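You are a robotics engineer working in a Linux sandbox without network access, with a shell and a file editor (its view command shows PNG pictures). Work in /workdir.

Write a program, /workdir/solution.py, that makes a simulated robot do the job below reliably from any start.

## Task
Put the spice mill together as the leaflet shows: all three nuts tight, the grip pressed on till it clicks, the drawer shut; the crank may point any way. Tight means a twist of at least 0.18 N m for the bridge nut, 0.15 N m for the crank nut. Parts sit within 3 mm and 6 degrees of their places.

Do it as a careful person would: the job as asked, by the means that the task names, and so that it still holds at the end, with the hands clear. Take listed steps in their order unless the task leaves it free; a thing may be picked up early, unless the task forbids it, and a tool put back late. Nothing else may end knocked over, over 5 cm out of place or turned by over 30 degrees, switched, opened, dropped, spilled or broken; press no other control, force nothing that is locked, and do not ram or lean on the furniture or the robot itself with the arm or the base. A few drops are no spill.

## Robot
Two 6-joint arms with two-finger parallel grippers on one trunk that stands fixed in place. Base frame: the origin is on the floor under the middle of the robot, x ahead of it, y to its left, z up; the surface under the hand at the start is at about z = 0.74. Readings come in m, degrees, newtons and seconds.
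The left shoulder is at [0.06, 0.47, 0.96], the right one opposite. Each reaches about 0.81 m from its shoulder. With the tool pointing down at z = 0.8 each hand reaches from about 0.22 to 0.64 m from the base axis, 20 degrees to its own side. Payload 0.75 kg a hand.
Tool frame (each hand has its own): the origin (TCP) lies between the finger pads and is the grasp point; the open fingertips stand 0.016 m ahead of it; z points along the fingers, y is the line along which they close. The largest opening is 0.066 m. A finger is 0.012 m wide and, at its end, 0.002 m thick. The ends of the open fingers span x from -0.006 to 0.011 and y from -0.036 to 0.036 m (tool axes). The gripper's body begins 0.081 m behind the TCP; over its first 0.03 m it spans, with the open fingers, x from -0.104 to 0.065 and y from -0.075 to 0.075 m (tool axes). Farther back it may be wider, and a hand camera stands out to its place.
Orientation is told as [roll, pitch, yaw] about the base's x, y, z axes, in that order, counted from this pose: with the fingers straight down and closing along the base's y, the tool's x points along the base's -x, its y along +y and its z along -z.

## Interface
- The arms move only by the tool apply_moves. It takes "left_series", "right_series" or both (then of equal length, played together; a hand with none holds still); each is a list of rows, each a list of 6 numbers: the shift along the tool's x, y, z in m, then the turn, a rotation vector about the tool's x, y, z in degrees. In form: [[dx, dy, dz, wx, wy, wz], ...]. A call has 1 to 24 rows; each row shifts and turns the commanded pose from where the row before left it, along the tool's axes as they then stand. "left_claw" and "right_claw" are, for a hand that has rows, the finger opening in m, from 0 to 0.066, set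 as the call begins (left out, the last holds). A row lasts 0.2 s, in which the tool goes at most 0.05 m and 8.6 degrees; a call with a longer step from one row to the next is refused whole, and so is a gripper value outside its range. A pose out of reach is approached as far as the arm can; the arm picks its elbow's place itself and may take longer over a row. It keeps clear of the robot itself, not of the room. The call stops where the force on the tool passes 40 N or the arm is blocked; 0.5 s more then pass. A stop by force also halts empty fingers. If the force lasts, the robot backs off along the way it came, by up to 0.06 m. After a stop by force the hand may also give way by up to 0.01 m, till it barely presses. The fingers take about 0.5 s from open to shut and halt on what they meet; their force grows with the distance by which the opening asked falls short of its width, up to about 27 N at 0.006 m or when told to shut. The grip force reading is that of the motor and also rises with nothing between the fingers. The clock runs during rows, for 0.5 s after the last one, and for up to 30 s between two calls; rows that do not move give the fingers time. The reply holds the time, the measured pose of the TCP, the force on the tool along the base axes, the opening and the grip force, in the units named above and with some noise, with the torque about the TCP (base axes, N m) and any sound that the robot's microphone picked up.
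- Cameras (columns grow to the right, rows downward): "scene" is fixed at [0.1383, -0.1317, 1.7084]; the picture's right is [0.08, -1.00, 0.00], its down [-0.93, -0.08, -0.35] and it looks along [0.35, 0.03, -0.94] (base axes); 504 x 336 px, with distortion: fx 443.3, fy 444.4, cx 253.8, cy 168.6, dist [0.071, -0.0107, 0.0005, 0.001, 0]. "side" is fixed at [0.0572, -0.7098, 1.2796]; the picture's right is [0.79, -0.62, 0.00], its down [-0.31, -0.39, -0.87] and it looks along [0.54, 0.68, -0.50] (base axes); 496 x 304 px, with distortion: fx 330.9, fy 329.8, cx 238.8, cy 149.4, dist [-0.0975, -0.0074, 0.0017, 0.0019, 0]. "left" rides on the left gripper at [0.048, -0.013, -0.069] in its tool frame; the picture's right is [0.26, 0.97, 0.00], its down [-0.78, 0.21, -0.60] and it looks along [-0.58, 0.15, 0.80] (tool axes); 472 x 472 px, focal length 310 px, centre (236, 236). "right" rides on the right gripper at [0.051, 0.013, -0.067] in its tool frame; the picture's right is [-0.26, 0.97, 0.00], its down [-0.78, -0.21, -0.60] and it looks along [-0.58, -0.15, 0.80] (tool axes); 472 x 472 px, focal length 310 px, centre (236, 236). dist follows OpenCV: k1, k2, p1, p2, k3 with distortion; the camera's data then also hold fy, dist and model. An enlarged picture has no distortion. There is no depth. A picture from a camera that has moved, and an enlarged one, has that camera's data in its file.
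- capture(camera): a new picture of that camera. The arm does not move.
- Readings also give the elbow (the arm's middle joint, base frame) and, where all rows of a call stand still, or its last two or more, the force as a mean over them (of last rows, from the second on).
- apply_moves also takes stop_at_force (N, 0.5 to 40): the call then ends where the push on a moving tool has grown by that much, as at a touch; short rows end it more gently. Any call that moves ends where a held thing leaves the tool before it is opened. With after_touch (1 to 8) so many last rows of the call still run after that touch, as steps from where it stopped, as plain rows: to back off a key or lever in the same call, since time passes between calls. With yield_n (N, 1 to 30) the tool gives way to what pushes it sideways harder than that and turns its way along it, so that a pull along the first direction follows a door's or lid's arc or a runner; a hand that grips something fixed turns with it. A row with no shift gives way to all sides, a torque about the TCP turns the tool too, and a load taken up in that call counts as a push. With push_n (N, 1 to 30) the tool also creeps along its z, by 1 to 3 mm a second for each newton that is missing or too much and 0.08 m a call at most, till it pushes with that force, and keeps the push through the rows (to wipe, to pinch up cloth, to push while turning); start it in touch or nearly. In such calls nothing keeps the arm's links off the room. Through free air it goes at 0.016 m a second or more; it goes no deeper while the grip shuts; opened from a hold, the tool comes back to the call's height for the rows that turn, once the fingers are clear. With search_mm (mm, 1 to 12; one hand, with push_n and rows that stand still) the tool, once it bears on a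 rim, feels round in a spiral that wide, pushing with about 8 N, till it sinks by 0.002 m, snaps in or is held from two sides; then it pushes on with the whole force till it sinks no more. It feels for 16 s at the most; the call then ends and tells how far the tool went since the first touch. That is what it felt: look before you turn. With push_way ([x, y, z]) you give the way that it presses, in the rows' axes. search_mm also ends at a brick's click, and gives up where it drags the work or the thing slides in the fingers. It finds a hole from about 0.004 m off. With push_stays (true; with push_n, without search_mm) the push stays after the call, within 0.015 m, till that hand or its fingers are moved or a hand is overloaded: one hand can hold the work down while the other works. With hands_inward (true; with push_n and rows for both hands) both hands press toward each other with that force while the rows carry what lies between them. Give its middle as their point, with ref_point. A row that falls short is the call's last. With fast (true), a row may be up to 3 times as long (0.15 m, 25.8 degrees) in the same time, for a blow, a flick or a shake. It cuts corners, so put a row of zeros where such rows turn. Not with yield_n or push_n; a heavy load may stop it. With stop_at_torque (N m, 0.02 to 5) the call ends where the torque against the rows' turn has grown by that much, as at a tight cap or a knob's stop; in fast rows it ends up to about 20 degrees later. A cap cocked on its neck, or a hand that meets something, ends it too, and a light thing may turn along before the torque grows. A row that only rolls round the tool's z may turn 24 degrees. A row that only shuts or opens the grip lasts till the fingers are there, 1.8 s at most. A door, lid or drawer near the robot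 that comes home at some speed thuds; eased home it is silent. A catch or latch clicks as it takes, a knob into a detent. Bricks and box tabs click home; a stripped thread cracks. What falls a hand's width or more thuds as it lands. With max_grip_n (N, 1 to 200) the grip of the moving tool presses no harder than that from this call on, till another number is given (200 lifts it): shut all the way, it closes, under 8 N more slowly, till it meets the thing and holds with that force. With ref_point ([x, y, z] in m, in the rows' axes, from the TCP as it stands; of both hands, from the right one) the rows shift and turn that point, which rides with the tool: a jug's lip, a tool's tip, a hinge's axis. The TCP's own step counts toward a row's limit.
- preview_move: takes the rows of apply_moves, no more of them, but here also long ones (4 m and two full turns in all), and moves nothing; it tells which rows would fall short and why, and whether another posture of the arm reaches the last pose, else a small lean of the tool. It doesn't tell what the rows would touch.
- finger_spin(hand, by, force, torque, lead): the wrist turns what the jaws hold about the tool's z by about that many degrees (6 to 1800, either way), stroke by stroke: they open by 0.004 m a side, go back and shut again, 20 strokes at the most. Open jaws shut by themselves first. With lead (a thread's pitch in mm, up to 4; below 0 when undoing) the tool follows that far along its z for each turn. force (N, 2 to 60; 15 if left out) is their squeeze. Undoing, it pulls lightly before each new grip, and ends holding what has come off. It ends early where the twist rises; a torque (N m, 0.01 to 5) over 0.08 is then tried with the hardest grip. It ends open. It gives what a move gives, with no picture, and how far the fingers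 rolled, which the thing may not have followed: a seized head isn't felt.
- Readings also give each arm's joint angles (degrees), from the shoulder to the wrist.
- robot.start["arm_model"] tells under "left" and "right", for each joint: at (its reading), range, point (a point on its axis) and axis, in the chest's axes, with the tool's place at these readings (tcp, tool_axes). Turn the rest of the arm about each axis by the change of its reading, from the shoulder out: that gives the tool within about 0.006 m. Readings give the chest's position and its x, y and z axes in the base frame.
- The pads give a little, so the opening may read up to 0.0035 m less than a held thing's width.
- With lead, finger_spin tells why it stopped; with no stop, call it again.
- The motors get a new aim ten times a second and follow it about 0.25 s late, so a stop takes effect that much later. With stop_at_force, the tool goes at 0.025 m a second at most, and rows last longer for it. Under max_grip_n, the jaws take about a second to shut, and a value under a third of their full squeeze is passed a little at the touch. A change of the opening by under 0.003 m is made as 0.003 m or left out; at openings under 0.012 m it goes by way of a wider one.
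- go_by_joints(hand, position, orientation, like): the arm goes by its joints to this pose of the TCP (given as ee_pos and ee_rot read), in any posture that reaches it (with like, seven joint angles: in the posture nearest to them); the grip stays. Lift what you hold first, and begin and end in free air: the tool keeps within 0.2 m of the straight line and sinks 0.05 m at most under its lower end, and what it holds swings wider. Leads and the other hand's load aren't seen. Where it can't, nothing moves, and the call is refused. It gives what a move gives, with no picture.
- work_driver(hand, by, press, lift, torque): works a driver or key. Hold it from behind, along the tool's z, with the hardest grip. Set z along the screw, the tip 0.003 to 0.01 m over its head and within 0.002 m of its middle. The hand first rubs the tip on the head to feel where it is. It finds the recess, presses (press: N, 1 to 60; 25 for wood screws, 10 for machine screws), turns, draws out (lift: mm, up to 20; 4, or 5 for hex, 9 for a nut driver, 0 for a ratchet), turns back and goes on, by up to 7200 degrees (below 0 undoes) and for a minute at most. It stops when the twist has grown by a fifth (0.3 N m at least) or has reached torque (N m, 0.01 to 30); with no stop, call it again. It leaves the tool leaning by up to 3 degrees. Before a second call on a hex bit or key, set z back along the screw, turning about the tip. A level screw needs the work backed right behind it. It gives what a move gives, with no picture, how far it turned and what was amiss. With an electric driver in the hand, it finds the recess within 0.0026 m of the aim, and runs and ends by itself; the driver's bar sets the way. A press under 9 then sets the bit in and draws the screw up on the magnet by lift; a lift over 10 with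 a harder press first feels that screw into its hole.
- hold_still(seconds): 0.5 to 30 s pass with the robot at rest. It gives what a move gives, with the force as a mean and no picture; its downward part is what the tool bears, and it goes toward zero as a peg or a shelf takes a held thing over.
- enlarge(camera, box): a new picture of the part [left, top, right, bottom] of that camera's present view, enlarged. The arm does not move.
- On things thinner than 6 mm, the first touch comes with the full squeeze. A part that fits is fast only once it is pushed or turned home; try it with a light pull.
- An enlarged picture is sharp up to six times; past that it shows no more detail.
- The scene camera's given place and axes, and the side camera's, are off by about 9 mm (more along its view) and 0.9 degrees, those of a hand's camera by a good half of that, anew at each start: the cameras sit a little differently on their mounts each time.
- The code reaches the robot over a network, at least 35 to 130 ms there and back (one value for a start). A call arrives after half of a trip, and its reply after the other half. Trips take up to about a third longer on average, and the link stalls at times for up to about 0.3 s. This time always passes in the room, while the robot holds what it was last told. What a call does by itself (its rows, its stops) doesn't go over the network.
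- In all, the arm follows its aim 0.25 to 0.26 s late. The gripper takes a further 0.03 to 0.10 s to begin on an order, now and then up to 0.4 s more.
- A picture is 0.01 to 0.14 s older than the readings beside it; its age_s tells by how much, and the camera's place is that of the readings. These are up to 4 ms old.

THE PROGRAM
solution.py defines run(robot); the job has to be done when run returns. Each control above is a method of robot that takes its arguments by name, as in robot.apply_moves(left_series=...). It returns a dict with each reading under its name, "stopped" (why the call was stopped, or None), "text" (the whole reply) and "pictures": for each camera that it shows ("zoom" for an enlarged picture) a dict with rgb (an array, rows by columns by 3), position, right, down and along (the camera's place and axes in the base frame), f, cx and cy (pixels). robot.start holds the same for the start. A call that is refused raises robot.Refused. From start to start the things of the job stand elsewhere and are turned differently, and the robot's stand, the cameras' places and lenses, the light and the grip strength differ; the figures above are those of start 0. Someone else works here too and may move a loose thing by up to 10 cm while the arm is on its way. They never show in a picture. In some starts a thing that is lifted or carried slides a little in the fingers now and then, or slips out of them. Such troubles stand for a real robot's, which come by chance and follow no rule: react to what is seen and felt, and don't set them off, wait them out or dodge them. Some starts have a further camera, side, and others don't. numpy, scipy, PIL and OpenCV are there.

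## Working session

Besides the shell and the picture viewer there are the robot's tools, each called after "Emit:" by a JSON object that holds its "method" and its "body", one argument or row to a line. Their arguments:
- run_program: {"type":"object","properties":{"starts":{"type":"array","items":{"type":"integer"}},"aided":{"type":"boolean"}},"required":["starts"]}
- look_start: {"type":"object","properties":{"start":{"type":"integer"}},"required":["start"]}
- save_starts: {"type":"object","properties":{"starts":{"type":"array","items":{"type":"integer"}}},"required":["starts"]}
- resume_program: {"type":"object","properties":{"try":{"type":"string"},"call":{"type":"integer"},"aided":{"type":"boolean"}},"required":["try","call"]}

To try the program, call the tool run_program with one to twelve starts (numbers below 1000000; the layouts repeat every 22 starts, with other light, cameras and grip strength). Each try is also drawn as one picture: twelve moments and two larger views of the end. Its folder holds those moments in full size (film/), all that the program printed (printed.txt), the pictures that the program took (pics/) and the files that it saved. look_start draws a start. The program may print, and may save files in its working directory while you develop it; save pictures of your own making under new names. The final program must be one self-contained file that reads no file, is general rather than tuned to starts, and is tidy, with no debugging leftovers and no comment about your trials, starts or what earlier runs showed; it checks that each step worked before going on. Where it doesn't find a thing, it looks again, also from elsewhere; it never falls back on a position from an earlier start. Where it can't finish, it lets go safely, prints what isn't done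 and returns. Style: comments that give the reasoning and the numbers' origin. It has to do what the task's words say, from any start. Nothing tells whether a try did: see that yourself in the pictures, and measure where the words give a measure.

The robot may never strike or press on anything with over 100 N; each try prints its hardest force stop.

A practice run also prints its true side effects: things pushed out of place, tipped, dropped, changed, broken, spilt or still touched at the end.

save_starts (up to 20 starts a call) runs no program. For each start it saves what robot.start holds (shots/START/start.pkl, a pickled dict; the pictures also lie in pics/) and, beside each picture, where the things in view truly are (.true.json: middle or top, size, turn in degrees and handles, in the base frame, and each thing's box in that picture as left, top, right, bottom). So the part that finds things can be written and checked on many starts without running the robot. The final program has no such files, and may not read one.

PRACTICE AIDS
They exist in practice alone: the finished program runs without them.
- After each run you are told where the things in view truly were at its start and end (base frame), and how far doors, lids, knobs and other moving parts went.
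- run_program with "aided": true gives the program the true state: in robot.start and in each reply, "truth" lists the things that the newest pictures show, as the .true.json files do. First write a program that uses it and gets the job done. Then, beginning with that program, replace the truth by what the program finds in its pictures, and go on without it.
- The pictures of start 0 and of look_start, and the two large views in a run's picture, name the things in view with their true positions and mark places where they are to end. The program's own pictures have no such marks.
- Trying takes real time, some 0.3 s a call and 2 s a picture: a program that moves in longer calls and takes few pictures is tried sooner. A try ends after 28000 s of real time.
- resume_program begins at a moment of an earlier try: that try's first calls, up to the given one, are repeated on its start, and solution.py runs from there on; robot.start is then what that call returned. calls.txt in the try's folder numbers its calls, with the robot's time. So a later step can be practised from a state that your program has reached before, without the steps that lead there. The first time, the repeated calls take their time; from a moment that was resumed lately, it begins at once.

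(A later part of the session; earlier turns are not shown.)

```bash
cd /workdir; cat src/70_handle.py src/80_steps.py
```

```text
# ---------------------------------------------------------------------------------------------------------------
# Choosing grasps, picking a part up and setting it down
# ---------------------------------------------------------------------------------------------------------------

APPROACH = 55       # the hand comes in along its fingers from this far, where its camera sees all of a part


class Hold:
    """An arm and a grasp that can take or leave a part at a pose, and how awkward that is."""

    def __init__(self, cost, arm, grasp, M, stroke=0):
        self.cost, self.arm, self.grasp, self.pose, self.stroke = cost, arm, grasp, M, stroke


def spins(kind):
    """The turns about a part's own axis that leave it as it is."""
    return range(0, 360, {'drawer': 360, 'crank': 360, 'bridge': 180, 'cap': 60}.get(kind, 10))


def easiest(arm, grasp, room, opening, options):
    """The least awkward of some options (the part's pose, the tool's path), by joint margins and clearance."""
    rated = []
    for M, path in options:
        q = arm.joints_for(path[0])
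        if (q > LOWEST).all() and (q < HIGHEST).all():
            margin = min(arm.margin(P) for P in path)
            if margin > -2:
                rated.append((max(0, 1 - margin / 12) + (abs(q[3]) + abs(q[5])) / 300, M, path))
    best = Hold(np.inf, arm, grasp, None)
    for cost, M, path in sorted(rated, key=lambda r: r[0]):
        crowding = 0
        for P in path:
            if cost + crowding < best.cost:
                clear = room.clearance(P, opening)
                crowding = max(crowding, 2 * max(0, 1 - clear / 12) ** 2 if clear > 2.5 else np.inf)
        if cost + crowding < best.cost:
            best = Hold(cost + crowding, arm, grasp, M)
    return best


def hold_on_table(arm, grasp, kind, M, room):
    options = []
    for spin in spins(kind):
        P = M @ turn(2, spin) @ grasp.pose
        # A lying part is taken with the jaws about level.
        if abs(P[2, 1]) < (0.1 if slant(M) > 45 else 0.3) and P[2, 2] < -0.3:
            options.append((M @ turn(2, spin), [P, P @ shift(z=-18), P @ shift(z=-APPROACH), shift(z=25) @ P]))
    return easiest(arm, grasp, room, grasp.opening, options)


def hold_on_mill(goals, way_out, arm, grasp, room):
    """The part comes to one of its goals against way_out, a shift; the hand leaves along its fingers."""
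    options = [(goal, [goal @ grasp.pose, goal @ grasp.pose @ shift(z=-25),
                       *(shift(*np.multiply(way_out, k)) @ goal @ grasp.pose for k in (0.25, 0.5, 1))]) for goal in goals]
    return easiest(arm, grasp, room, min(grasp.width + 8, OPEN), options)


# A nut on its thread is held this much nearer the fingertips than it is carried, which keeps them 6 mm off its seat.
SHALLOW = shift(z=-4.5)


def hold_for_turning(seat, arm, grasp, room):
    """The longest stroke about a nut's axis, up to 144 degrees; the pose is the nut's where the stroke begins."""
    def free(angle):
        path = [seat @ turn(2, angle) @ shift(z=height) @ grasp.pose @ SHALLOW for height in (0, 10, 22)]
        return all(arm.margin(P) > 0 for P in path) and all(room.clearance(P, grasp.opening) > 3.5 for P in path)

    angles = heading(seat[:3, 3] - arm.shoulder) + np.arange(-120, 121, 6)
    angles = np.array([a for a in angles if free(a)])
    run = max(np.split(angles, np.flatnonzero(np.diff(angles) > 7) + 1), key=len)
    stroke = min(6 * (len(run) - 1), 144)
    if stroke < 36:
        return Hold(np.inf, arm, grasp, None)
    return Hold(200 / stroke - 1, arm, grasp, seat @ turn(2, run.mean() + stroke / 2), stroke)


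class Handler(Cell):
    def plan(self, thing, leave):
        """The legs (a hold to take, a hold to leave) that bring a part to the mill: one, or two by way of the table.

        leave(arm, grasp, room) gives the hold at the mill.  The legs come with their cost.
        """
        room, kind = self.room(thing), thing.kind
        ways = [(arm, grasp) for arm in self.arms for grasp in grasps_for(kind)]
        takes = [hold_on_table(arm, grasp, kind, thing.pose, room) for arm, grasp in ways]
        leaves = [leave(arm, grasp, room) for arm, grasp in ways]

        def cost(leg):
            return leg[0].cost + leg[1].cost + leg[0].grasp.cost

        best = [min(zip(takes, leaves), key=cost)]
        takes, leaves = (sorted((h for h in holds if h.cost < np.inf), key=lambda h: h.cost + h.grasp.cost)[:4]
                         for holds in (takes, leaves))
        if not takes or not leaves:
            return np.inf, []
        # A second leg takes a minute and is one more chance to slip, so it has to be clearly easier.
        limit = cost(best[0]) - 2
        if kind != 'spindle' and limit > sum(h.cost + h.grasp.cost for h in (takes[0], leaves[0])):
            for M in self.free_places(thing, takes[0].arm, leaves[0].arm):
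                first = min(((h, hold_on_table(h.arm, h.grasp, kind, M, room)) for h in takes), key=cost)
                if cost(first) < limit:
                    second = min(((hold_on_table(h.arm, h.grasp, kind, M, room), h) for h in leaves), key=cost)
                    if cost(first) + cost(second) < limit:
                        best, limit = [first, second], cost(first) + cost(second) - 0.3
        return sum(cost(leg) + 2 for leg in best), best

    def free_places(self, thing, *arms):
        """Poses on free parts of the mat, those first that the arms reach best."""
        room, middle = self.room(thing), apply(RESTS[thing.kind], thing.shape.middle)
        spots = [np.array([x, y, 5.0]) for x in range(WORK_AREA[0] + 70, 60, 30) for y in range(-300, 301, 30)]
        spots = [p for p in spots if room.distance(p[None], 99) > thing.shape.radius + 22]
        spots.sort(key=lambda p: max(abs(norm((p - arm.shoulder)[:2]) - 450) for arm in arms))
        headings = range(0, TURNS[thing.kind][0], 20)
        return [shift(*p[:2]) @ turn(2, a) @ shift(*-middle[:2]) @ RESTS[thing.kind] for p in spots[:8] for a in headings]

    def see_lying(self, arm, thing, spread):
        view = arm.look(thing.middle, 2.2 * thing.shape.radius + 4 * spread)
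        sigma = (spread, spread, 1.5, 0.5, 0.5, spread if TURNS[thing.kind][0] > 1 else 0.1)
        found = locate(view, thing.shape, thing.pose, sigma, others=self.scenery(thing))
        if found.score < 0.3:
            self.forget(thing)
            raise Trouble(f'the {thing.kind} is not where it was')
        thing.pose = found.pose

    def see_held(self, arm, spread=1.0):
        """Measures how the part sits in the fingers."""
        thing, held = arm.held
        view = arm.look(apply(arm.pose @ held, thing.shape.middle), 2.3 * thing.shape.radius)
        tool = arm.pose
        # Between the pads it can slide, and turn about the line along which they close, far more than otherwise.
        found = locate(view, thing.shape, tool @ held, np.array([2, 0.7, 2, 2, 5, 2]) * spread, tool @ shift(z=PAD),
                       self.scenery(thing))
        arm.held = thing, inv(tool) @ found.pose
        return found

    def pick(self, thing, hold):
        arm, grasp = hold.arm, hold.grasp
        self.park(self.other(arm))
        thing.pose = hold.pose
        self.travel(arm, shift(z=12) @ thing.pose @ grasp.pose @ shift(z=-APPROACH), OPEN)
        arm.line(thing.pose @ grasp.pose @ shift(z=-APPROACH))
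        self.see_lying(arm, thing, 6)
        arm.line(thing.pose @ grasp.pose @ shift(z=-28), 8)
        self.see_lying(arm, thing, 1.5)
        P = thing.pose @ grasp.pose
        arm.settle(P @ shift(z=-22), 1.2, 3, 5)
        arm.line(P @ shift(z=-9), 3, grasp.opening)
        arm.settle(P, 0.8, 1, 2)
        print('before', gap(P, arm.pose))
        if norm(gap(P, arm.pose)[:3]) > 5:
            raise Trouble(f'the hand did not get to the {thing.kind}')
        arm.jaws(0, max_grip_n=200)
        print('width', arm.width, gap(P, arm.pose))
        if not -4.5 < arm.width - grasp.width < 3:
            raise Trouble(f'the fingers missed the {thing.kind}')
        arm.held, arm.taken = (thing, inv(arm.pose) @ thing.pose), Hold(0, arm, grasp, thing.pose)
        self.lift(arm, 30)
        self.see_held(arm)

    def lift(self, arm, height):
        """Goes straight up.  The shoulder's friction first swallows some 15 mm, so it goes in stages and steers."""
        start = arm.pose
        for _ in range(int(height / 10) + 4):
            left = height - (arm.pose - start)[2, 3]
            if left < 4:
                break
            arm.line(shift(z=height - left + 14) @ start, 4)

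    def lower(self, arm, P, free=0.0, step=4.0, feel=4.0, axis=None):
        """Lowers the hand to a pose, or till it bears on something.  Gives the height left.

        It steers down to the height free above the pose.  Where a rim holds it up, it feels round in
        spirals up to feel wide, also turning a little about an upright axis.
        """
        lag, width = 0.0, 2.5
        while True:
            start = arm.pose
            way = gap(start, P)
            left, stuck = -way[2], arm.bearing or lag > 30
            if left < 1.2 or (stuck and (left < 3 or width > feel)):
                return left
            if stuck:
                a = np.arange(1, 25) * np.pi / 4
                r = width * np.minimum(a / 12, np.minimum(1, (a[-1] - a) / 2))
                about = start if axis is None else axis
                about, twist = shift(*about[:3, 3]), r * np.sin(a / 3) * (0 if axis is None else 0.5)
                arm.follow([shift(x + way[0], y + way[1]) @ about @ turn(2, t) @ inv(about) @ start
                            for x, y, t in zip(r * np.cos(a), r * np.sin(a), twist)])
                sunk = (start - arm.pose)[2, 3]
                lag, width = lag - sunk, 2.5 if sunk > 3 else width + 1.5
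                print('    wiggle', gap(P, arm.pose), round(lag, 1), arm.force)
                continue
            # Steering a part that is caught would only wind the arm up.
            way *= 1 if left > free and lag < 5 else 0
            way[2] = -min(step if lag < 5 else 3, left + 0.5)
            arm.line(moved(start, way), step / 2.5)
            lag = max(lag - way[2] - (start - arm.pose)[2, 3], 0)
            print('    sink', gap(P, arm.pose), round(lag, 1), arm.force)

    def let_go(self, arm, opening):
        thing, held = arm.held
        arm.ease()
        thing.pose, arm.held = arm.pose @ held, None
        arm.jaws(opening)
        self.withdraw(arm)

    def withdraw(self, arm):
        arm.line(shift(z=12) @ arm.pose @ shift(z=-45), 6)

    def set_down(self, hold):
        arm = hold.arm
        thing = arm.held[0]
        self.travel(arm, shift(z=40) @ hold.pose @ inv(arm.held[1]))
        arm.line(shift(z=18) @ hold.pose @ inv(arm.held[1]), 6)
        self.see_held(arm)
        self.lower(arm, hold.pose @ inv(arm.held[1]))
        self.let_go(arm, hold.grasp.opening)
        thing.pose = shift(*(thing.pose - hold.pose)[:2, 3]) @ hold.pose

    def fetch(self, kind, leave):
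        """Gets a part into a hand that can bring it to the mill; gives the hold for that."""
        plans = [(*self.plan(thing, leave), thing) for thing in self.loose(kind)]
        cost, legs, thing = min(plans, key=lambda plan: plan[0])
        if cost == np.inf:
            raise Trouble(f'no way was found to bring the {kind} to the mill')
        print('PLAN', thing.kind, *[f'{a.arm.side} {a.cost:.1f} {b.cost:.1f} {a.grasp.pose[:3, 3]} {180 - slant(a.grasp.pose):.0f} {to_vector(b.pose)}' for a, b in legs])
        if len(legs) > 1:
            self.pick(thing, legs[0][0])
            self.set_down(legs[0][1])
        take, hold = legs[-1]
        if len(legs) > 1:
            take.pose = shift(*(thing.pose - legs[0][1].pose)[:2, 3]) @ take.pose
        self.pick(thing, take)
        return hold
# ---------------------------------------------------------------------------------------------------------------
# Work at the mill: fitting a part into its place and turning nuts
# ---------------------------------------------------------------------------------------------------------------

class Way:
    """How a part goes down onto its seat, by its heights above that.

    It comes in at rise, can catch at the entries, and is lowered to depth; it may stay slack higher than that.
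    Where it catches, it is moved about by up to feel.
    """

    def __init__(self, rise, entries, depth, slack=3.0, feel=4.0):
        self.rise, self.entries, self.depth, self.slack, self.feel = rise, entries, depth, slack, feel


WAYS = {
    'spindle': Way(33, (11,), 1.5),             # its pivot meets the floor of the recess
    'ring': Way(112, (16,), 9),                 # the fingertips near the top plate; it slides down the rest
    'hopper': Way(96, (10,), 1.5),              # it goes over the ring
    'bridge': Way(61, (55.5, 36, 22), 1.5),     # the spindle's tip, its shoulder, the studs
    'nut': Way(16, (8,), 2, 8, 2.5),            # a nut comes to rest on its thread, just under the entry
    'crank': Way(27, (19.5,), 1.5),
    'cap': Way(16, (7.5,), 1.5, 8, 2.5),
    'grip': Way(24, (15.5,), 0, 5, 0),          # feeling about would only drag the crank along
}
PITCH, THREAD = 1.0, 6.3        # of all three nuts, and how far they go from taking the thread to their seats


class Fitter(Handler):
    def see_against_mill(self, arm, thing, sigma, **options):
        """Where the mill is by this arm's reckoning here and now, and a fit of a part on it in the same picture."""
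        view = arm.look()
        mill = self.see_mill(arm, view=view)
        mill = np.eye(4) if mill is None else mill
        if thing is self.mill:
            return mill, None
        others = [(t.shape, t.pose if arm.held and t is arm.held[0] else mill @ t.pose)
                  for t in self.things if t.shape and t is not thing]
        guesses = [mill @ thing.pose @ turn(2, a) for a in ((-20, 0, 20) if thing.kind == 'cap' else (0,))]
        return mill, locate(view, thing.shape, mill @ thing.pose, sigma, others=others, guesses=guesses, **options)

    def see_fitted(self, arm, thing, sigma):
        """A fit of a part on the mill, free of the arm's errors."""
        mill, found = self.see_against_mill(arm, thing, sigma)
        found.pose = inv(mill) @ found.pose
        return found

    def align(self, arm, support):
        """Notes how far the mill, or a part on it, is seen off its place by this arm's reckoning here and now."""
        sigma = (0.4, 0.4, 0.4, 0.6, 0.6, 0.1) if support.kind == 'spindle' else (1.5, 1.5, 0.7, 0.3, 0.3, 2.5)
        self.seen, found = self.see_against_mill(arm, support, sigma, reach=4 if support.kind == 'spindle' else 10)
        if found and found.score > 0.3:
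            self.seen = found.pose @ inv(support.pose)

    def insert(self, hold, support):
        """Lowers the held part onto its seat.  Where it is held up, it is lifted and aimed anew."""
        arm, kind = hold.arm, hold.arm.held[0].kind
        way, self.seen = WAYS[kind], np.eye(4)

        def tool(height):
            return self.seen @ shift(z=height) @ hold.pose @ inv(arm.held[1])

        self.travel(arm, self.raised(arm, tool(way.rise), 22))
        arm.line(tool(way.rise + 10), 6)
        for entry in way.entries:
            goal = way.depth if entry == way.entries[-1] else entry - 5
            self.lower(arm, tool(entry + 9), step=10)
            for _ in range(4 if way.feel else 9):
                self.align(arm, support)
                self.see_held(arm)
                self.lower(arm, tool(entry + 4), step=3)
                arm.settle(tool(entry + 2.5), 0.5, 3, 2, 6)
                left = self.lower(arm, tool(goal), entry - goal - 2, 3, way.feel, self.seen if kind == 'bridge' else None)
                print('  LEFT', kind, entry, round(left, 1), gap(tool(goal), arm.pose))
                if left < way.slack and (kind != 'nut' or self.caught(arm)):
                    break
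                self.lift(arm, (tool(entry + 10) - arm.pose)[2, 3])
            else:
                raise Trouble(f'the {kind} did not go into its place')

    def caught(self, arm):
        """Whether the held nut has taken its thread, so that a light pull doesn't lift it."""
        start, pulled = arm.pose, 0
        while arm.force[2] > -6 and pulled < 60:
            arm.line(shift(z=10) @ arm.pose, 5)
            pulled += 10
            print('    pull', gap(start, arm.pose), arm.force)
            if (arm.pose - start)[2, 3] > 4.5:
                return False
        arm.line(shift(z=-pulled) @ arm.pose, 8)
        return True

    def release(self, hold, seat):
        """Lets go of a part on the mill, and checks that it sits within 3 mm and 6 degrees of its seat."""
        arm, thing = hold.arm, hold.arm.held[0]
        self.let_go(arm, min(hold.grasp.opening, hold.grasp.width + 10))
        thing.pose = seat
        found = self.see_fitted(arm, thing, (1, 1, 3, 2, 2, 3 if TURNS[thing.kind][0] > 60 else 0.1))
        off = gap(seat, found.pose)
        print('  SEATED', thing.kind, round(found.score, 2), found.count, off)
        thing.loose = False

    def stroke(self, hold, torque, fast, press):
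        """Shuts the fingers on a nut and turns it down.  Gives the angle, and whether the twist rose to torque."""
        arm, axis = hold.arm, self.seen @ hold.pose
        start = arm.pose
        angles = np.linspace(0, hold.stroke, int(hold.stroke / (15 if fast else 7.5)) + 2)[1:]
        # Three rows stand still while the fingers shut.
        arm.follow([start] * 3 + [axis @ turn(2, -a) @ shift(z=-press) @ inv(axis) @ start for a in angles], 0,
                   fast=fast, stop_at_torque=torque)
        print('    stroke', gap(start, arm.pose)[5].round(), arm.force, arm.torque, round(arm.width, 1))
        if arm.width < hold.grasp.width - 8:
            return 0.0, False
        return -gap(start, arm.pose)[5], 'torque' in (arm.reply['stopped'] or '')

    def swing_back(self, hold, height):
        """Opens the fingers and takes them back to where a stroke begins, on a nut at a height above its seat."""
        arm, axis = hold.arm, self.seen @ hold.pose
        arm.ease()

        def tool(angle, lift):
            return axis @ turn(2, angle) @ shift(z=height + lift) @ hold.grasp.pose @ SHALLOW

        angle = wrap(heading((inv(axis) @ arm.pose)[:2, 1])) - 90
        # The shoulder's friction can let the hand sag by 15 mm on the way, so it goes back that much higher.
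        path = [tool(a, 14) for a in np.linspace(angle, 0, int(-angle / 15) + 2)]
        arm.follow([arm.pose] * 3 + path + [tool(0, lift) for lift in (8, 3, 0)], hold.grasp.opening, fast=True)
        arm.settle(tool(0, 0), 2.5, 3, 3)

    def screw(self, hold, nut, torque=None, press=0):
        """Turns a nut down stroke by stroke, till the twist reaches torque; without one, to just above its seat."""
        arm, seat = hold.arm, pose(None, hold.pose[:3, 3])
        height, stops, low = (nut.pose - seat)[2, 3], 0, 0
        for count in range(int(2.5 * THREAD / PITCH * 360 / hold.stroke) + 10):
            # Weak fingers slip before the twist is reached; then it comes down, but not under the task's figure.
            asked = max((torque or 0) - max(low - 1200, 0) / 4000, 0.16)
            angle, stopped = self.stroke(hold, asked, low == 0, press)
            height -= PITCH * angle / 360
            self.swing_back(hold, max(height, 0))
            nut.pose = shift(z=max(height, 0)) @ seat
            if count % 4 == 0 or stopped or angle == 0:
                found = self.see_fitted(arm, nut, (0.7, 0.7, 2, 0.5, 0.5, 20 if nut.kind == 'cap' else 0.1))
                print('  HEIGHT', nut.kind, count, round(height, 2), round(found.score, 2), gap(seat, found.pose)[:3], stopped, round(angle), low)
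                if found.score > 0.5:
                    height = (found.pose - seat)[2, 3]
                elif angle == 0:
                    self.forget(nut)
                    raise Trouble(f'the {nut.kind} fell off its thread')
            low += angle * (height < 1)
            stops = (stops + 1) * stopped
            if height < 2 and (stops >= 2 if torque else stopped or height < 0.7):
                nut.pose = seat
                return self.withdraw(arm)
            if stops > 3:
                break
        raise Trouble(f'the {nut.kind} did not go down')

    def start_nut(self, hold, support):
        """Sets the held nut on its thread, where it stays from then on."""
        nut = hold.arm.held[0]
        self.insert(hold, support)
        nut.pose, nut.loose, hold.arm.held = shift(z=THREAD) @ hold.pose, False, None
        return nut

    def reach_nut(self, nut, seat, arms):
        """Brings open fingers to a nut that is on its thread; gives the hold for turning it."""
        room = self.room(nut)
        hold = min((hold_for_turning(seat, arm, grasp, room) for arm in arms for grasp in grasps_for(nut.kind)),
                   key=lambda h: h.cost + h.grasp.cost)
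        if hold.cost == np.inf:
            raise Trouble(f'no hand can turn the {nut.kind}')
        if len(arms) > 1:
            self.park(self.other(hold.arm))
        P = shift(z=(nut.pose - seat)[2, 3]) @ hold.pose @ hold.grasp.pose @ SHALLOW
        self.travel(hold.arm, shift(z=24) @ P, hold.grasp.opening)
        self.align(hold.arm, self.mill)
        self.lower(hold.arm, self.seen @ P, step=6)
        hold.arm.settle(self.seen @ P, 2, 2, 2)
        return hold

    def teamwork(self, M):
        """With the crank at a pose: a hold that steadies it and leaves the other hand most room to turn the cap.

        The open fingers stand astride the crank's end, which keeps it from turning but leaves it free to rise.
        """
        fixed = [t for t in self.things if t.kind not in ('crank', 'cap')]
        best = Hold(np.inf, None, None, M)
        for holder in self.arms:
            for tilt in (76, 68, 60, 52, 45):
                grasp = pinch((62, 0, 3), 180, tilt, 14, spare=12)
                P = M @ grasp.pose
                hold = easiest(holder, grasp, Room(fixed), grasp.opening, [(M, [P, shift(z=35) @ P])])
                if hold.cost + 0.4 < best.cost:
                    room = Room([*fixed, Thing('crank', M), Thing('hand', P)])
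                    hold.cost += min(hold_for_turning(CAP_SEAT, self.other(holder), g, room).cost + g.cost
                                     for g in grasps_for('cap'))
                    best = min(best, hold, key=lambda h: h.cost)
        return best

    def see_crank(self, arm, crank):
        """Finds which way the crank points."""
        found = self.see_fitted(arm, crank, (2, 2, 2, 1, 3, 5))
        print('  CRANK', round(found.score, 2), to_vector(found.pose))
        crank.pose = CRANK_SEAT @ turn(2, heading(found.pose[:2, 0]))

    def steady(self, crank, hold):
        """Puts a hand astride the crank and brings it to the hold's heading.  The hand stays, in the other's way."""
        arm = hold.arm
        self.park(self.other(arm))
        self.travel(arm, shift(z=45) @ crank.pose @ hold.grasp.pose, 40)
        arm.line(shift(z=32) @ crank.pose @ hold.grasp.pose, 6)
        crank.pose = crank.pose @ SAGGING
        self.see_crank(arm, crank)
        self.lower(arm, crank.pose @ hold.grasp.pose, step=8)
        arm.jaws(hold.grasp.opening)
        arm.settle(hold.pose @ hold.grasp.pose, 2, 3, 3)
        crank.pose = hold.pose
        self.things.append(Thing('hand', arm.pose))

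    def push(self, arm, P, step=5.0):
        """Moves the hand toward the mill's back, to a pose or till something holds it.  Gives the way left."""
        lag = 0.0
        while True:
            start = arm.pose
            way = gap(start, P)
            left = way[0]
            print('    push', gap(P, arm.pose), round(lag, 1), arm.force)
            if left < 1 or lag > 14:
                arm.line(shift(-lag) @ start, 6)
                return left
            way *= 1 if lag < 7 else 0
            way[0] = min(step, left + 0.5)
            # Raising the hand would first wind up the shoulder's friction, and then lift it too far.
            way[2] = 0 if arm.bearing else min(way[2], 0)
            arm.line(moved(start, way), step / 2.5)
            lag = max(lag + way[0] - (arm.pose - start)[0, 3], 0)
```

```bash
cd /workdir; cat src/90_job.py dev/hooks.py dev/xf.py dev/xa.py dev/off.py dev/pl0.py show.sh
```

```text
# ---------------------------------------------------------------------------------------------------------------
# The leaflet's steps.  Each can be begun again after a mishap.
# ---------------------------------------------------------------------------------------------------------------

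DRAWER_SEAT, BRIDGE_SEAT = shift(-6, 0, PORCH), shift(z=108) @ turn(2, 90)
NUT_SEATS = shift(0, STUD_Y, 122), shift(0, -STUD_Y, 122)
CRANK_SEAT, CAP_SEAT = shift(z=144), shift(z=156)
SAGGING = shift(z=0.4) @ turn(1, 5.5)       # the crank, till the cap clamps it
# The twists to stop at, well over the task's 0.18 and 0.15 N m; the fingers slip at about 0.35.
NUT_TWIST, CAP_TWIST = 0.26, 0.22


class Job(Fitter):
    def fitted(self, kind, seat=None):
        """The part of a kind that is on the mill, or on the thread over a seat; None if there is none."""
        for thing in self.things:
            if thing.kind == kind and not thing.loose and (seat is None or norm((thing.pose - seat)[:2, 3]) < 5):
                return thing

    def find_bearings(self):
        for arm in self.arms:
            arm.swing(PARKED[arm.side], OPEN)
        self.find_mill()
        self.survey(by_hand=False)
        for arm in self.arms:
            self.calibrate(arm)
            self.park(arm)
        if self.missing():
            self.survey()

    def start_drawer(self):
        """Slides the drawer a third of the way in, as far as the fingers on its sides allow."""
        # Its back dips a little, so that it feels the porch and stays well under the lintel.
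        begun = shift(-52, 0, PORCH + 1.5) @ turn(1, 3)
        hold = self.fetch('drawer', partial(hold_on_mill, [begun], (-42, 0, 0)))
        arm, self.seen = hold.arm, np.eye(4)

        def tool(x, z=0):
            return self.seen @ shift(x, 0, z) @ begun @ inv(arm.held[1])

        self.travel(arm, tool(-52, 40))
        self.lower(arm, tool(-46, 12), step=10)
        for _ in range(3):
            self.align(arm, self.mill)
            self.see_held(arm)
            arm.settle(tool(-42, 6), 1, 3, 3)
            self.lower(arm, tool(-38, -0.5), step=3, feel=0)
            if self.push(arm, tool(0), 4) < 8:
                self.lower(arm, tool(0, -2), step=2, feel=0)
                return self.release(hold, shift(-52, 0, PORCH))
            arm.line(tool(-46, 3), 5)
            self.lift(arm, 9)
        raise Trouble('the drawer did not go into its opening')

    def shut_drawer(self):
        """Pushes on its front with the fingers astride the knob."""
        drawer = self.fitted('drawer')
        room = self.room(drawer)
        grasps = [Grasp(lean((-36, 0, 14), azimuth, tilt) @ shift(z=-16), 18, 26, abs(tilt - 52) / 30 + abs(azimuth) / 30)
                  for tilt in (38, 45, 52, 60) for azimuth in (0, -15, 15)]
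        hold = min((hold_on_mill([shift(-8) @ DRAWER_SEAT], (-52, 0, 0), arm, grasp, room)
                    for arm in self.arms for grasp in grasps),
                   key=lambda h: h.cost + h.grasp.cost)
        if hold.cost == np.inf:
            raise Trouble('no hand can push the drawer')
        arm = hold.arm
        self.park(self.other(arm))
        self.travel(arm, shift(-14, 0, 35) @ drawer.pose @ hold.grasp.pose, hold.grasp.opening)
        self.align(arm, self.mill)
        self.lower(arm, self.seen @ shift(-12) @ drawer.pose @ hold.grasp.pose, step=8)
        left = self.push(arm, self.seen @ shift(8) @ DRAWER_SEAT @ hold.grasp.pose, 6)
        arm.line(shift(-40, 0, 30) @ arm.pose, 8)
        drawer.pose = DRAWER_SEAT
        found = self.see_fitted(arm, drawer, (3, 1, 0.5, 0.5, 0.5, 1))
        print('  SHUT', left, round(found.score, 2), gap(DRAWER_SEAT, found.pose))

    def place(self, kind, seat, support=None):
        goals = [shift(z=WAYS[kind].depth) @ seat @ turn(2, a) for a in spins(kind)]
        hold = self.fetch(kind, partial(hold_on_mill, goals, (0, 0, WAYS[kind].rise - WAYS[kind].depth)))
        hold.pose = shift(z=-WAYS[kind].depth) @ hold.pose
        self.insert(hold, support or self.mill)
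        self.release(hold, hold.pose)

    def fit_nut(self, seat, torque):
        nut = self.fitted('nut', seat)
        if nut:
            hold = self.reach_nut(nut, seat, self.arms)
        else:
            hold = self.fetch('nut', partial(hold_for_turning, seat))
            nut = self.start_nut(hold, self.mill)
        self.screw(hold, nut, torque)

    def fit_crank(self):
        """The crank is laid so that it points where a hand can steady it."""
        teams = [self.teamwork(CRANK_SEAT @ turn(2, a)) for a in range(105, 256, 15)]
        print('  TEAMS', [(round(heading(t.pose[:2, 0])), round(t.cost, 1)) for t in teams])
        least = min(team.cost for team in teams)

        def leave(arm, grasp, room):
            holds = [hold_on_mill([team.pose], (0, 0, WAYS['crank'].rise), arm, grasp, room) for team in teams]
            for hold, team in zip(holds, teams):
                hold.cost, hold.team = hold.cost + team.cost - least, team
            return min(holds, key=lambda h: h.cost)

        if least == np.inf:
            raise Trouble('no hand can steady the crank')
        hold = self.fetch('crank', leave)
        crank, self.team = hold.arm.held[0], hold.team
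        self.insert(hold, self.fitted('spindle'))
        self.release(hold, hold.pose @ SAGGING)
        crank.pose = hold.pose

    def fit_cap(self):
        """The spindle would turn along with the cap, so the other hand steadies the crank meanwhile."""
        crank, cap, holder = self.fitted('crank'), self.fitted('cap'), self.team.arm
        turner = self.other(holder)

        def leave(arm, grasp, room):
            if arm is holder:
                return Hold(np.inf, arm, grasp, None)
            return hold_for_turning(CAP_SEAT, arm, grasp, room + Room([Thing('hand', self.team.pose @ self.team.grasp.pose)]))

        hold = None if cap else self.fetch('cap', leave)
        try:
            self.steady(crank, self.team)
            if cap:
                hold = self.reach_nut(cap, CAP_SEAT, [turner])
            else:
                cap = self.start_nut(hold, self.fitted('spindle'))
            # Till the crank is clamped, only the spindle's friction holds it; a push of 8 mm, some 6 N, is enough.
            self.screw(hold, cap, CAP_TWIST, press=8)
        finally:
            self.clear(turner)
            self.things = [t for t in self.things if t.kind != 'hand']
            holder.jaws(40)
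            self.lift(holder, 32)
        self.see_crank(holder, crank)

    def fit_grip(self):
        crank = self.fitted('crank')
        seat = crank.pose @ shift(PIN, 0, 9.7)
        goals = [seat @ turn(2, a) for a in spins('grip')]
        hold = self.fetch('grip', partial(hold_on_mill, goals, (0, 0, WAYS['grip'].rise)))
        arm = hold.arm
        self.insert(hold, crank)
        # It clicks at about 16 N; the arm gives some 2 mm for each newton.
        arm.heard = ''
        for _ in range(14):
            way = gap(arm.pose, self.seen @ hold.pose @ inv(arm.held[1])) / 2
            way[2] = -6
            arm.line(moved(arm.pose, way), 2)
            print('    press', way, arm.force, arm.heard)
            if 'snap' in arm.heard or 'click' in arm.heard or arm.force[2] > 32:
                break
        clicked = 'snap' in arm.heard or 'click' in arm.heard
        self.release(hold, hold.pose)
        if not clicked:
            raise Trouble('the grip did not click')

    def steps(self):
        return [
            ('find the mill and its parts', self.find_bearings),
            ('put the drawer in', self.start_drawer),
            ('shut the drawer', self.shut_drawer),
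            ('stand the spindle in the body', partial(self.place, 'spindle', shift(z=RECESS))),
            ('put the ring burr on', partial(self.place, 'ring', shift(z=RECESS))),
            ('put the hopper on', partial(self.place, 'hopper', shift(z=TOP))),
            ('put the bridge on', partial(self.place, 'bridge', BRIDGE_SEAT)),
            # One nut tightened alone would tip the bridge over the hopper's rim.
            ('run the first bridge nut down', partial(self.fit_nut, NUT_SEATS[0], None)),
            ('tighten the second bridge nut', partial(self.fit_nut, NUT_SEATS[1], NUT_TWIST)),
            ('tighten the first bridge nut', partial(self.fit_nut, NUT_SEATS[0], NUT_TWIST)),
            ('put the crank on', self.fit_crank),
            ('tighten the crank nut', self.fit_cap),
            ('press the grip on', self.fit_grip),
        ]

    def clear(self, arm):
        """Takes a hand away from wherever it is, with what it holds, and parks it."""
        if abs(arm.joints - PARKED[arm.side]).max() > 6:
            if arm.held:
                self.lift(arm, 30)
            elif self.room().clearance(arm.pose, arm.width) < 15:
                self.withdraw(arm)
            self.park(arm)

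    def recover(self):
        """Empties and parks both hands."""
        for arm in self.arms:
            try:
                if arm.held:
                    self.lift(arm, 30)
                    self.set_down(arm.taken)
            except Trouble as trouble:
                print(f'While putting a part back, {trouble}.')
            if arm.held is None and arm.width < 55:
                arm.jaws(arm.width + 10)
        for arm in self.arms:
            self.clear(arm)

    def work(self, steps):
        """Does the steps in order, each with up to five attempts.  Gives those that are left."""
        for i, (name, step) in enumerate(steps):
            for _ in range(5):
                try:
                    step()
                    break
                except (Trouble, self.robot.Refused) as trouble:
                    print(f'Trying to {name}: {trouble}.')
                    self.recover()
            else:
                return steps[i:]
        return []


def run(robot):
    job = Job(robot)
    left = job.work(job.steps())
    job.recover()
    print('Not done: ' + '; '.join(name for name, _ in left) + '.' if left else 'The mill is put together.')
# ======== dev hooks ========
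import pickle, os, sys, json
np.set_printoptions(precision=2,suppress=True,linewidth=200)
NAMES={'spice drawer':'drawer','burr spindle':'spindle','ring burr':'ring','copper hopper':'hopper','mill bridge':'bridge','mill crank':'crank','bridge nut':'nut','crank nut':'cap','crank grip':'grip','spindle block':'block'}
class Rec:
    """counts calls, keeps a log of the moves"""
    def __init__(s,robot,n=0): s.r=robot; s.start=robot.start; s.Refused=robot.Refused; s.n=n; s.t=0; s.log=open('moves.txt','w')
    def __getattr__(s,name):
        f=getattr(s.r,name)
        def g(**k):
            r=f(**k); s.n+=1; s.t=r.get('t',s.t); s.text=r.get('text','')
            if name not in('capture','enlarge'):
                for side in ('left','right'):
                    if side+'_series' in k or k.get('hand')==side or name=='hold_still':
                        rows=np.array(k.get(side+'_series',[[0]*6])); 
                        print(s.n,r['t'],name[:5],side[0],len(rows),(rows.sum(0)*[1e3,1e3,1e3,1,1,1]).round(1),{a:b for a,b in k.items() if 'series' not in a},'->',r[side+'_ee_pos'],r[side+'_ee_rot'],'F',r[side+'_ft_force'],'T',r[side+'_wrist_torque'],'w',r[side+'_gripper_width'],r[side+'_grasp_force'],extra(r),file=s.log,flush=True)
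                if extra(r): print('   !',s.n,str(extra(r))[:150])
            return r
        return g
def extra(r): return {k:v for k,v in r.items() if not k.startswith(('left_','right_','chest')) and k not in('t','text','pictures','truth') and v and 'allow' not in k and 'so far' not in k} or ''
ROBOT=[None]; NPIC=[0]
def dbg(view,items,tag):
    sc=2 if view.size.max()<600 else 1
    im=cv2.resize(view.rgb[:,:,::-1],None,fx=sc,fy=sc,interpolation=cv2.INTER_CUBIC)
    for shape,M,oth in items:
        P,n=view.outline(shape,M,oth,4)
        if len(P)==0: continue
        u=view.pixels(P); off,w=view.nearest_edges(u,n,2)
        for p,o,k in zip(u,off,w): cv2.circle(im,tuple(np.int32(((p+0.5)*sc-0.5)*8)),7,(0,255,0) if abs(o)<1 and k>0.3 else (255,0,255),-1,cv2.LINE_AA,3)
    cv2.imwrite(f'd{ROBOT[0].n:04d}_{tag}.jpg',im)
KIND={id(s):k for k,s in SHAPES.items()}
_locate=locate
def locate(view,shape,expected,sigma,frame=None,others=(),*a,**k):
    f=_locate(view,shape,expected,sigma,frame,others,*a,**k); tag=KIND.get(id(shape),'x')
    dbg(view,[(shape,f.pose,others)],tag)
    c=shift(*shape.middle) if tag=='mill' else np.eye(4)
    print(f'   see {ROBOT[0].n} {tag} {f.score:.2f} n{f.count} d',gap(expected@c,f.pose@c))
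    pickle.dump(dict(rgb=view.rgb,f=view.f,centre=view.centre,camera=view.camera,blockers=[(KIND.get(id(s),'finger%d'%(s is FINGER_MASKS[1])),M) for s,M in view.blockers],expected=expected,found=f.pose,sigma=sigma,frame=frame,others=[(KIND.get(id(s)),M) for s,M in others]),open(f'v{ROBOT[0].n:04d}_{tag}.pkl','wb'))
    return f
def snap(arm,tag,at=None,size=None):
    v=arm.look(at,size); cv2.imwrite(f's{ROBOT[0].n:04d}_{tag}.jpg',v.rgb[:,:,::-1]); return v
def scene_snap(cell,tag,at=(0,0,100),half=130,cam='scene'):
    lens=cell.robot.start['pictures'][cam] if cam in cell.robot.start['pictures'] else cell.lenses[cam]
    v=View(lens,cell.arms[0].base@camera_pose(lens)); u=v.pixels(np.array(at,float)); h=half*v.f/norm(v.camera[:3,3]-at)
    r=cell.robot.enlarge(camera=cam,box=[int(x) for x in (u[0]-h*1.3,u[1]-h,u[0]+h*1.3,u[1]+h)])
    cv2.imwrite(f's{ROBOT[0].n:04d}_{tag}.jpg',r['pictures']['zoom']['rgb'][:,:,::-1]); return r
def truth(cell,*kinds,near=1e9):
    r=cell.robot.capture(camera='scene'); t=r.get('truth') or []; t=t['things'] if isinstance(t,dict) else t
    for x in t:
        p=apply(cell.truebase,np.array(x['centre'])*1e3)
        if NAMES.get(x['name']) in kinds and norm(p[:2])<near: print('   TRUTH',x['name'],p,'yaw',x['yaw'],{k:v for k,v in x.items() if k not in('name','centre','size','yaw','box','foot_top_z') and v})
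class Pk(pickle.Pickler):
    def persistent_id(s,o):
        if isinstance(o,Rec): return 'robot'
        if isinstance(o,Shape): return KIND.get(id(o))
    def reducer_override(s,o):
        if isinstance(o,type) and globals().get(o.__name__) is o: return (str,('CLS:'+o.__name__,))
        return NotImplemented
def state(o,memo):
    if isinstance(o,Rec): return ('@robot',)
    if isinstance(o,Shape): return ('@shape',KIND.get(id(o)))
    if type(o).__name__ in globals() and hasattr(o,'__dict__'):
        if id(o) not in memo: memo[id(o)]=d={'@cls':type(o).__name__}; d.update({k:state(v,memo) for k,v in o.__dict__.items()})
        return memo[id(o)]
    if type(o) in(list,tuple): return type(o)(state(v,memo) for v in o)
    if type(o) is dict: return {k:state(v,memo) for k,v in o.items()}
    return o
def unstate(o,robot,memo):
    if type(o) is tuple and o and isinstance(o[0],str) and o[0]=='@robot': return robot
    if type(o) is tuple and o and isinstance(o[0],str) and o[0]=='@shape': return SHAPES.get(o[1])
    if type(o) is dict and '@cls' in o:
        if id(o) not in memo:
            c=globals()['Job' if o['@cls']=='Cell' and 'Job' in globals() else o['@cls']]; memo[id(o)]=x=c.__new__(c); x.__dict__.update({k:unstate(v,robot,memo) for k,v in o.items() if k!='@cls'})
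        return memo[id(o)]
    if type(o) in(list,tuple): return type(o)(unstate(v,robot,memo) for v in o)
    if type(o) is dict: return {k:unstate(v,robot,memo) for k,v in o.items()}
    return o
def save(cell,tag):
    cell.arms[0].take(cell.robot.hold_still(seconds=0.5))
    pickle.dump((cell.robot.n,state(cell,{}),cell.robot.start),open(f'ck_{tag}.pkl','wb')); print(f'CHECKPOINT {tag} call {cell.robot.n} t {cell.robot.t} wall {time.time()-T0:.0f}')
def restore(robot,path):
    n,st,start=pickle.load(open(path,'rb')); r=Rec(robot,n); ROBOT[0]=r; cell=unstate(st,r,{})
    for a in cell.arms: a.take(robot.start)
    r.start=start
    if not hasattr(cell,'stand'): cell.stand=Thing('stand',cell.arms[0].base); cell.things.append(cell.stand)
    return cell
T0=time.time()
def again(f,*a):
    try: return f(*a)
    except Trouble as e: print('TROUBLE',e); return f(*a)
def drive(job,first=0,last=99):
    steps=job.steps()
    for i,st in enumerate(steps):
        if i<first or i>last: continue
        print(f'==== STEP {i} {st[0]} call {job.robot.n} t {job.robot.t}')
        left=job.work([st])
        if i==0 and not left:
            LAY=pickle.load(open('/workdir/dev/layouts.pkl','rb'))
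            m=min((l['mill'] for l in LAY.values()),key=lambda m:norm(np.array(m[:2])+job.base[:2,3])); job.truebase=shift(-m[0],-m[1],-740)
        if left: print('GAVE UP',st[0]); break
        save(job,str(i))
    job.recover()
    print('END t',job.robot.t,'calls',job.robot.n,'wall',round(time.time()-T0))
def run(robot):
    robot=ROBOT[0]=Rec(robot); drive(Job(robot),0,6)
from od import *
class Fake:
    def __init__(s,i): s.start=pickle.load(open(f'/workdir/shots/{i}/start.pkl','rb'))
def cell_for(i,cls=None):
    c=(cls or globals().get('Job',Handler))(Fake(i)); p,th=over(i); W=inv(th[0][1])
    if not any(k=='block' for k,M in th): th+=[('block',M@shift(z=-18)) for k,M in th if k=='spindle']
    for a in c.arms: a.base=W
    c.base=c.stand.pose=W
    for k,M in th[1:]: c.things.append(Thing(k,W@M))
    M=pickle.load(open('/workdir/dev/leaf.pkl','rb'))[i]; c.things.append(Thing('leaflet',shift(-3,0,-4.3)@M))
    return c
SEAT={'drawer':shift(-6,0,7.5),'spindle':shift(z=58),'ring':shift(z=58),'hopper':shift(z=74),'bridge':shift(z=108)@turn(2,90)}
def upto(c,kind):
    nuts=[shift(0,48,122),shift(0,-48,122)]
    for k in ['drawer','spindle','ring','hopper','bridge','nut','crank']:
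        if k==kind: break
        for t in c.things:
            if t.kind==k: t.pose=SEAT[k] if k!='nut' else nuts.pop(); t.loose=False
    return c
from off import *
import io,contextlib
class Stop(Exception): pass
class Dry(Job):
    def fetch(s,kind,leave):
        plans=[(*s.plan(t,leave),t) for t in s.things if t.kind==kind and t.loose]; cost,legs,t=min(plans,key=lambda p:p[0])
        s.line+=f'|{kind[:3]} '
        if cost==np.inf:
            room=s.room(t); tk=min(hold_on_table(a,g,kind,t.pose,room).cost for a in s.arms for g in grasps_for(kind)); lv=min(leave(a,g,room).cost for a in s.arms for g in grasps_for(kind))
            s.line+=f'XX{tk:.0f},{lv:.0f}'; raise Stop(t,None)
        for a,b in legs: s.line+=f'{a.arm.side[0].upper()}{180-slant(a.grasp.pose):.0f}:{a.cost:.1f},{b.cost:.1f}'
        if legs[-1][1].stroke: s.line+=f'/{legs[-1][1].stroke}'
        raise Stop(t,legs[-1][1])
    def park(s,arm): raise Stop(None,None)
def dry(i):
    c=cell_for(i,Dry); c.line=f'{i:2d} '; t0=time.time(); nuts=list(NUT_SEATS)
    for name,step in c.steps()[1:]:
        try:
            with contextlib.redirect_stdout(io.StringIO()): step()
        except Trouble as e: c.line+='|XX '+str(e)
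        except Stop as e:
            t,h=e.args
            if t:
                t.loose=False; t.pose=nuts.pop(0) if t.kind=='nut' else CAP_SEAT if t.kind=='cap' else SEAT.get(t.kind) if t.kind in SEAT else h.pose if h else CRANK_SEAT@turn(2,165)
                if t.kind=='crank': c.team=h.team if h else c.teamwork(t.pose); c.line+=f'@{heading(t.pose[:2,0]):.0f}'
        except AttributeError as e: c.line+='|--'
    print(c.line,f'{time.time()-t0:.0f}s',flush=True)
if __name__=='__main__':
    from multiprocessing import Pool
    Pool(2).map(dry,list(map(int,sys.argv[1:])) or range(20),1)
#!/bin/bash
d=$(ls -d runs/*|tail -1); [ -n "$1" ] && d=$(ls -d runs/$1*|tail -1); echo $d; cut -c1-230 $d/printed.txt; date
```

```bash
cd /workdir; cat dev/plotlay2.py dev/od.py; ls pics | tail -30; ls runs | tail -5
```

```text
from off import *
im=np.full((1000,2000,3),255,np.uint8)
col={'drawer':(0,120,200),'block':(0,200,200),'ring':(100,100,100),'hopper':(0,0,255),'bridge':(0,0,0),'crank':(200,0,200),'nut':(0,180,0),'cap':(255,0,0),'grip':(255,180,0),'mill':(0,60,120),'leaflet':(200,200,200)}
for i in range(20):
    c=cell_for(i); B=inv(c.base); row=[]
    for t in c.things:
        if t.kind not in col: continue
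        for k,M in enumerate((t.pose,B@t.pose)):
            P=apply(M,t.shape.points)[:,:2]-((0,0),(500,0))[k]; u=np.c_[500+1000*k-P[:,1],500-P[:,0]]
            cv2.polylines(im,[cv2.convexHull(np.int32(u))],True,col[t.kind],1)
            if t.kind=='grip': cv2.putText(im,str(i),tuple(np.int32(u.mean(0))),0,.5,(0,0,0))
    print(i,B[:2,3].round(),end='; ')
cv2.line(im,(1000,792),(2000,792),(0,0,0))
cv2.imwrite('/tmp/m.png',im[100:900])
import sys,glob,pickle; sys.path.insert(0,'/workdir/dev')
from sol import *
np.set_printoptions(precision=2,suppress=True,linewidth=200)
LAY=pickle.load(open('/workdir/dev/layouts.pkl','rb'))
NAMES={'spice drawer':'drawer','burr spindle':'spindle','ring burr':'ring','copper hopper':'hopper','mill bridge':'bridge','mill crank':'crank','bridge nut':'nut','crank nut':'cap','crank grip':'grip','spindle block':'block'}
def truth_pose(t):
    k=NAMES[t['name']]; c=np.array(t['centre'])*1e3; M=shift(c[0],c[1],740)@turn(2,t['yaw'])
    if k=='drawer': M=M@turn(2,90)@shift(9)
    if k=='crank': M=M@shift(-34)
    if k=='spindle': M=M@shift(z=18)
    if k=='grip': M=M@shift(z=12)@turn(1,75)@shift(z=-16.5)
    return k,M
def over(i):
    p,t,raw=pickle.load(open(glob.glob(f'/workdir/runs/01[123]_start{i}/over.pkl')[0],'rb'))
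    t=t['things'] if isinstance(t,dict) else t
    m=LAY[i]['mill']
    return p,[('mill',shift(m[0],m[1],740))]+[truth_pose(x) for x in t if x['name'] in NAMES]
def draw(view,items,im=None,sc=1):
    im=cv2.resize(view.rgb[:,:,::-1],None,fx=sc,fy=sc,interpolation=cv2.INTER_CUBIC) if im is None else im
    for shape,M,*oth in items:
        P,n=view.outline(shape,M,oth[0] if oth else (),4)
        if len(P)==0: continue
        u=view.pixels(P); off,w=view.nearest_edges(u,n,2)
        for p,o,k in zip(u,off,w): cv2.circle(im,tuple(np.int32(((p+0.5)*sc-0.5)*8)),6,(0,255,0) if abs(o)<1 and k>0.3 else (255,0,255),-1,cv2.LINE_AA,3)
    return im
def sheet(ims,cols,out,sc=1):
    ims=[cv2.resize(i,None,fx=sc,fy=sc,interpolation=cv2.INTER_AREA) for i in ims]
    h=max(i.shape[0] for i in ims); w=max(i.shape[1] for i in ims); M=np.zeros(((len(ims)+cols-1)//cols*h,cols*w,3),np.uint8)
    for k,i in enumerate(ims): r,c=divmod(k,cols); M[r*h:r*h+i.shape[0],c*w:c*w+i.shape[1]]=i
    cv2.imwrite(out,M)
hy.png
m.png
035_start9
036_start2
036_start5
036_start7
036_start9
```

```bash
cd /workdir/dev; python plotlay2.py; cd ..; ls start0/pics
```

```text
0 [ 485. -120.]; 1 [483.  29.]; 2 [585. -70.]; 3 [ 585. -122.]; 4 [585. -19.]; 5 [538.  29.]; 6 [436.  28.]; 7 [536.  27.]; 8 [586. -19.]; 9 [537.  80.]; 10 [586. -20.]; 11 [537. -69.]; 12 [534.  29.]; 13 [ 537. -123.]; 14 [485.  79.]; 15 [587. -20.]; 16 [532.  31.]; 17 [488.  78.]; 18 [583. -16.]; 19 [438.  31.]; 000_left.json
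000_left.png
000_right.json
000_right.png
000_scene.json
000_scene.png
000_side.json
000_side.png
```

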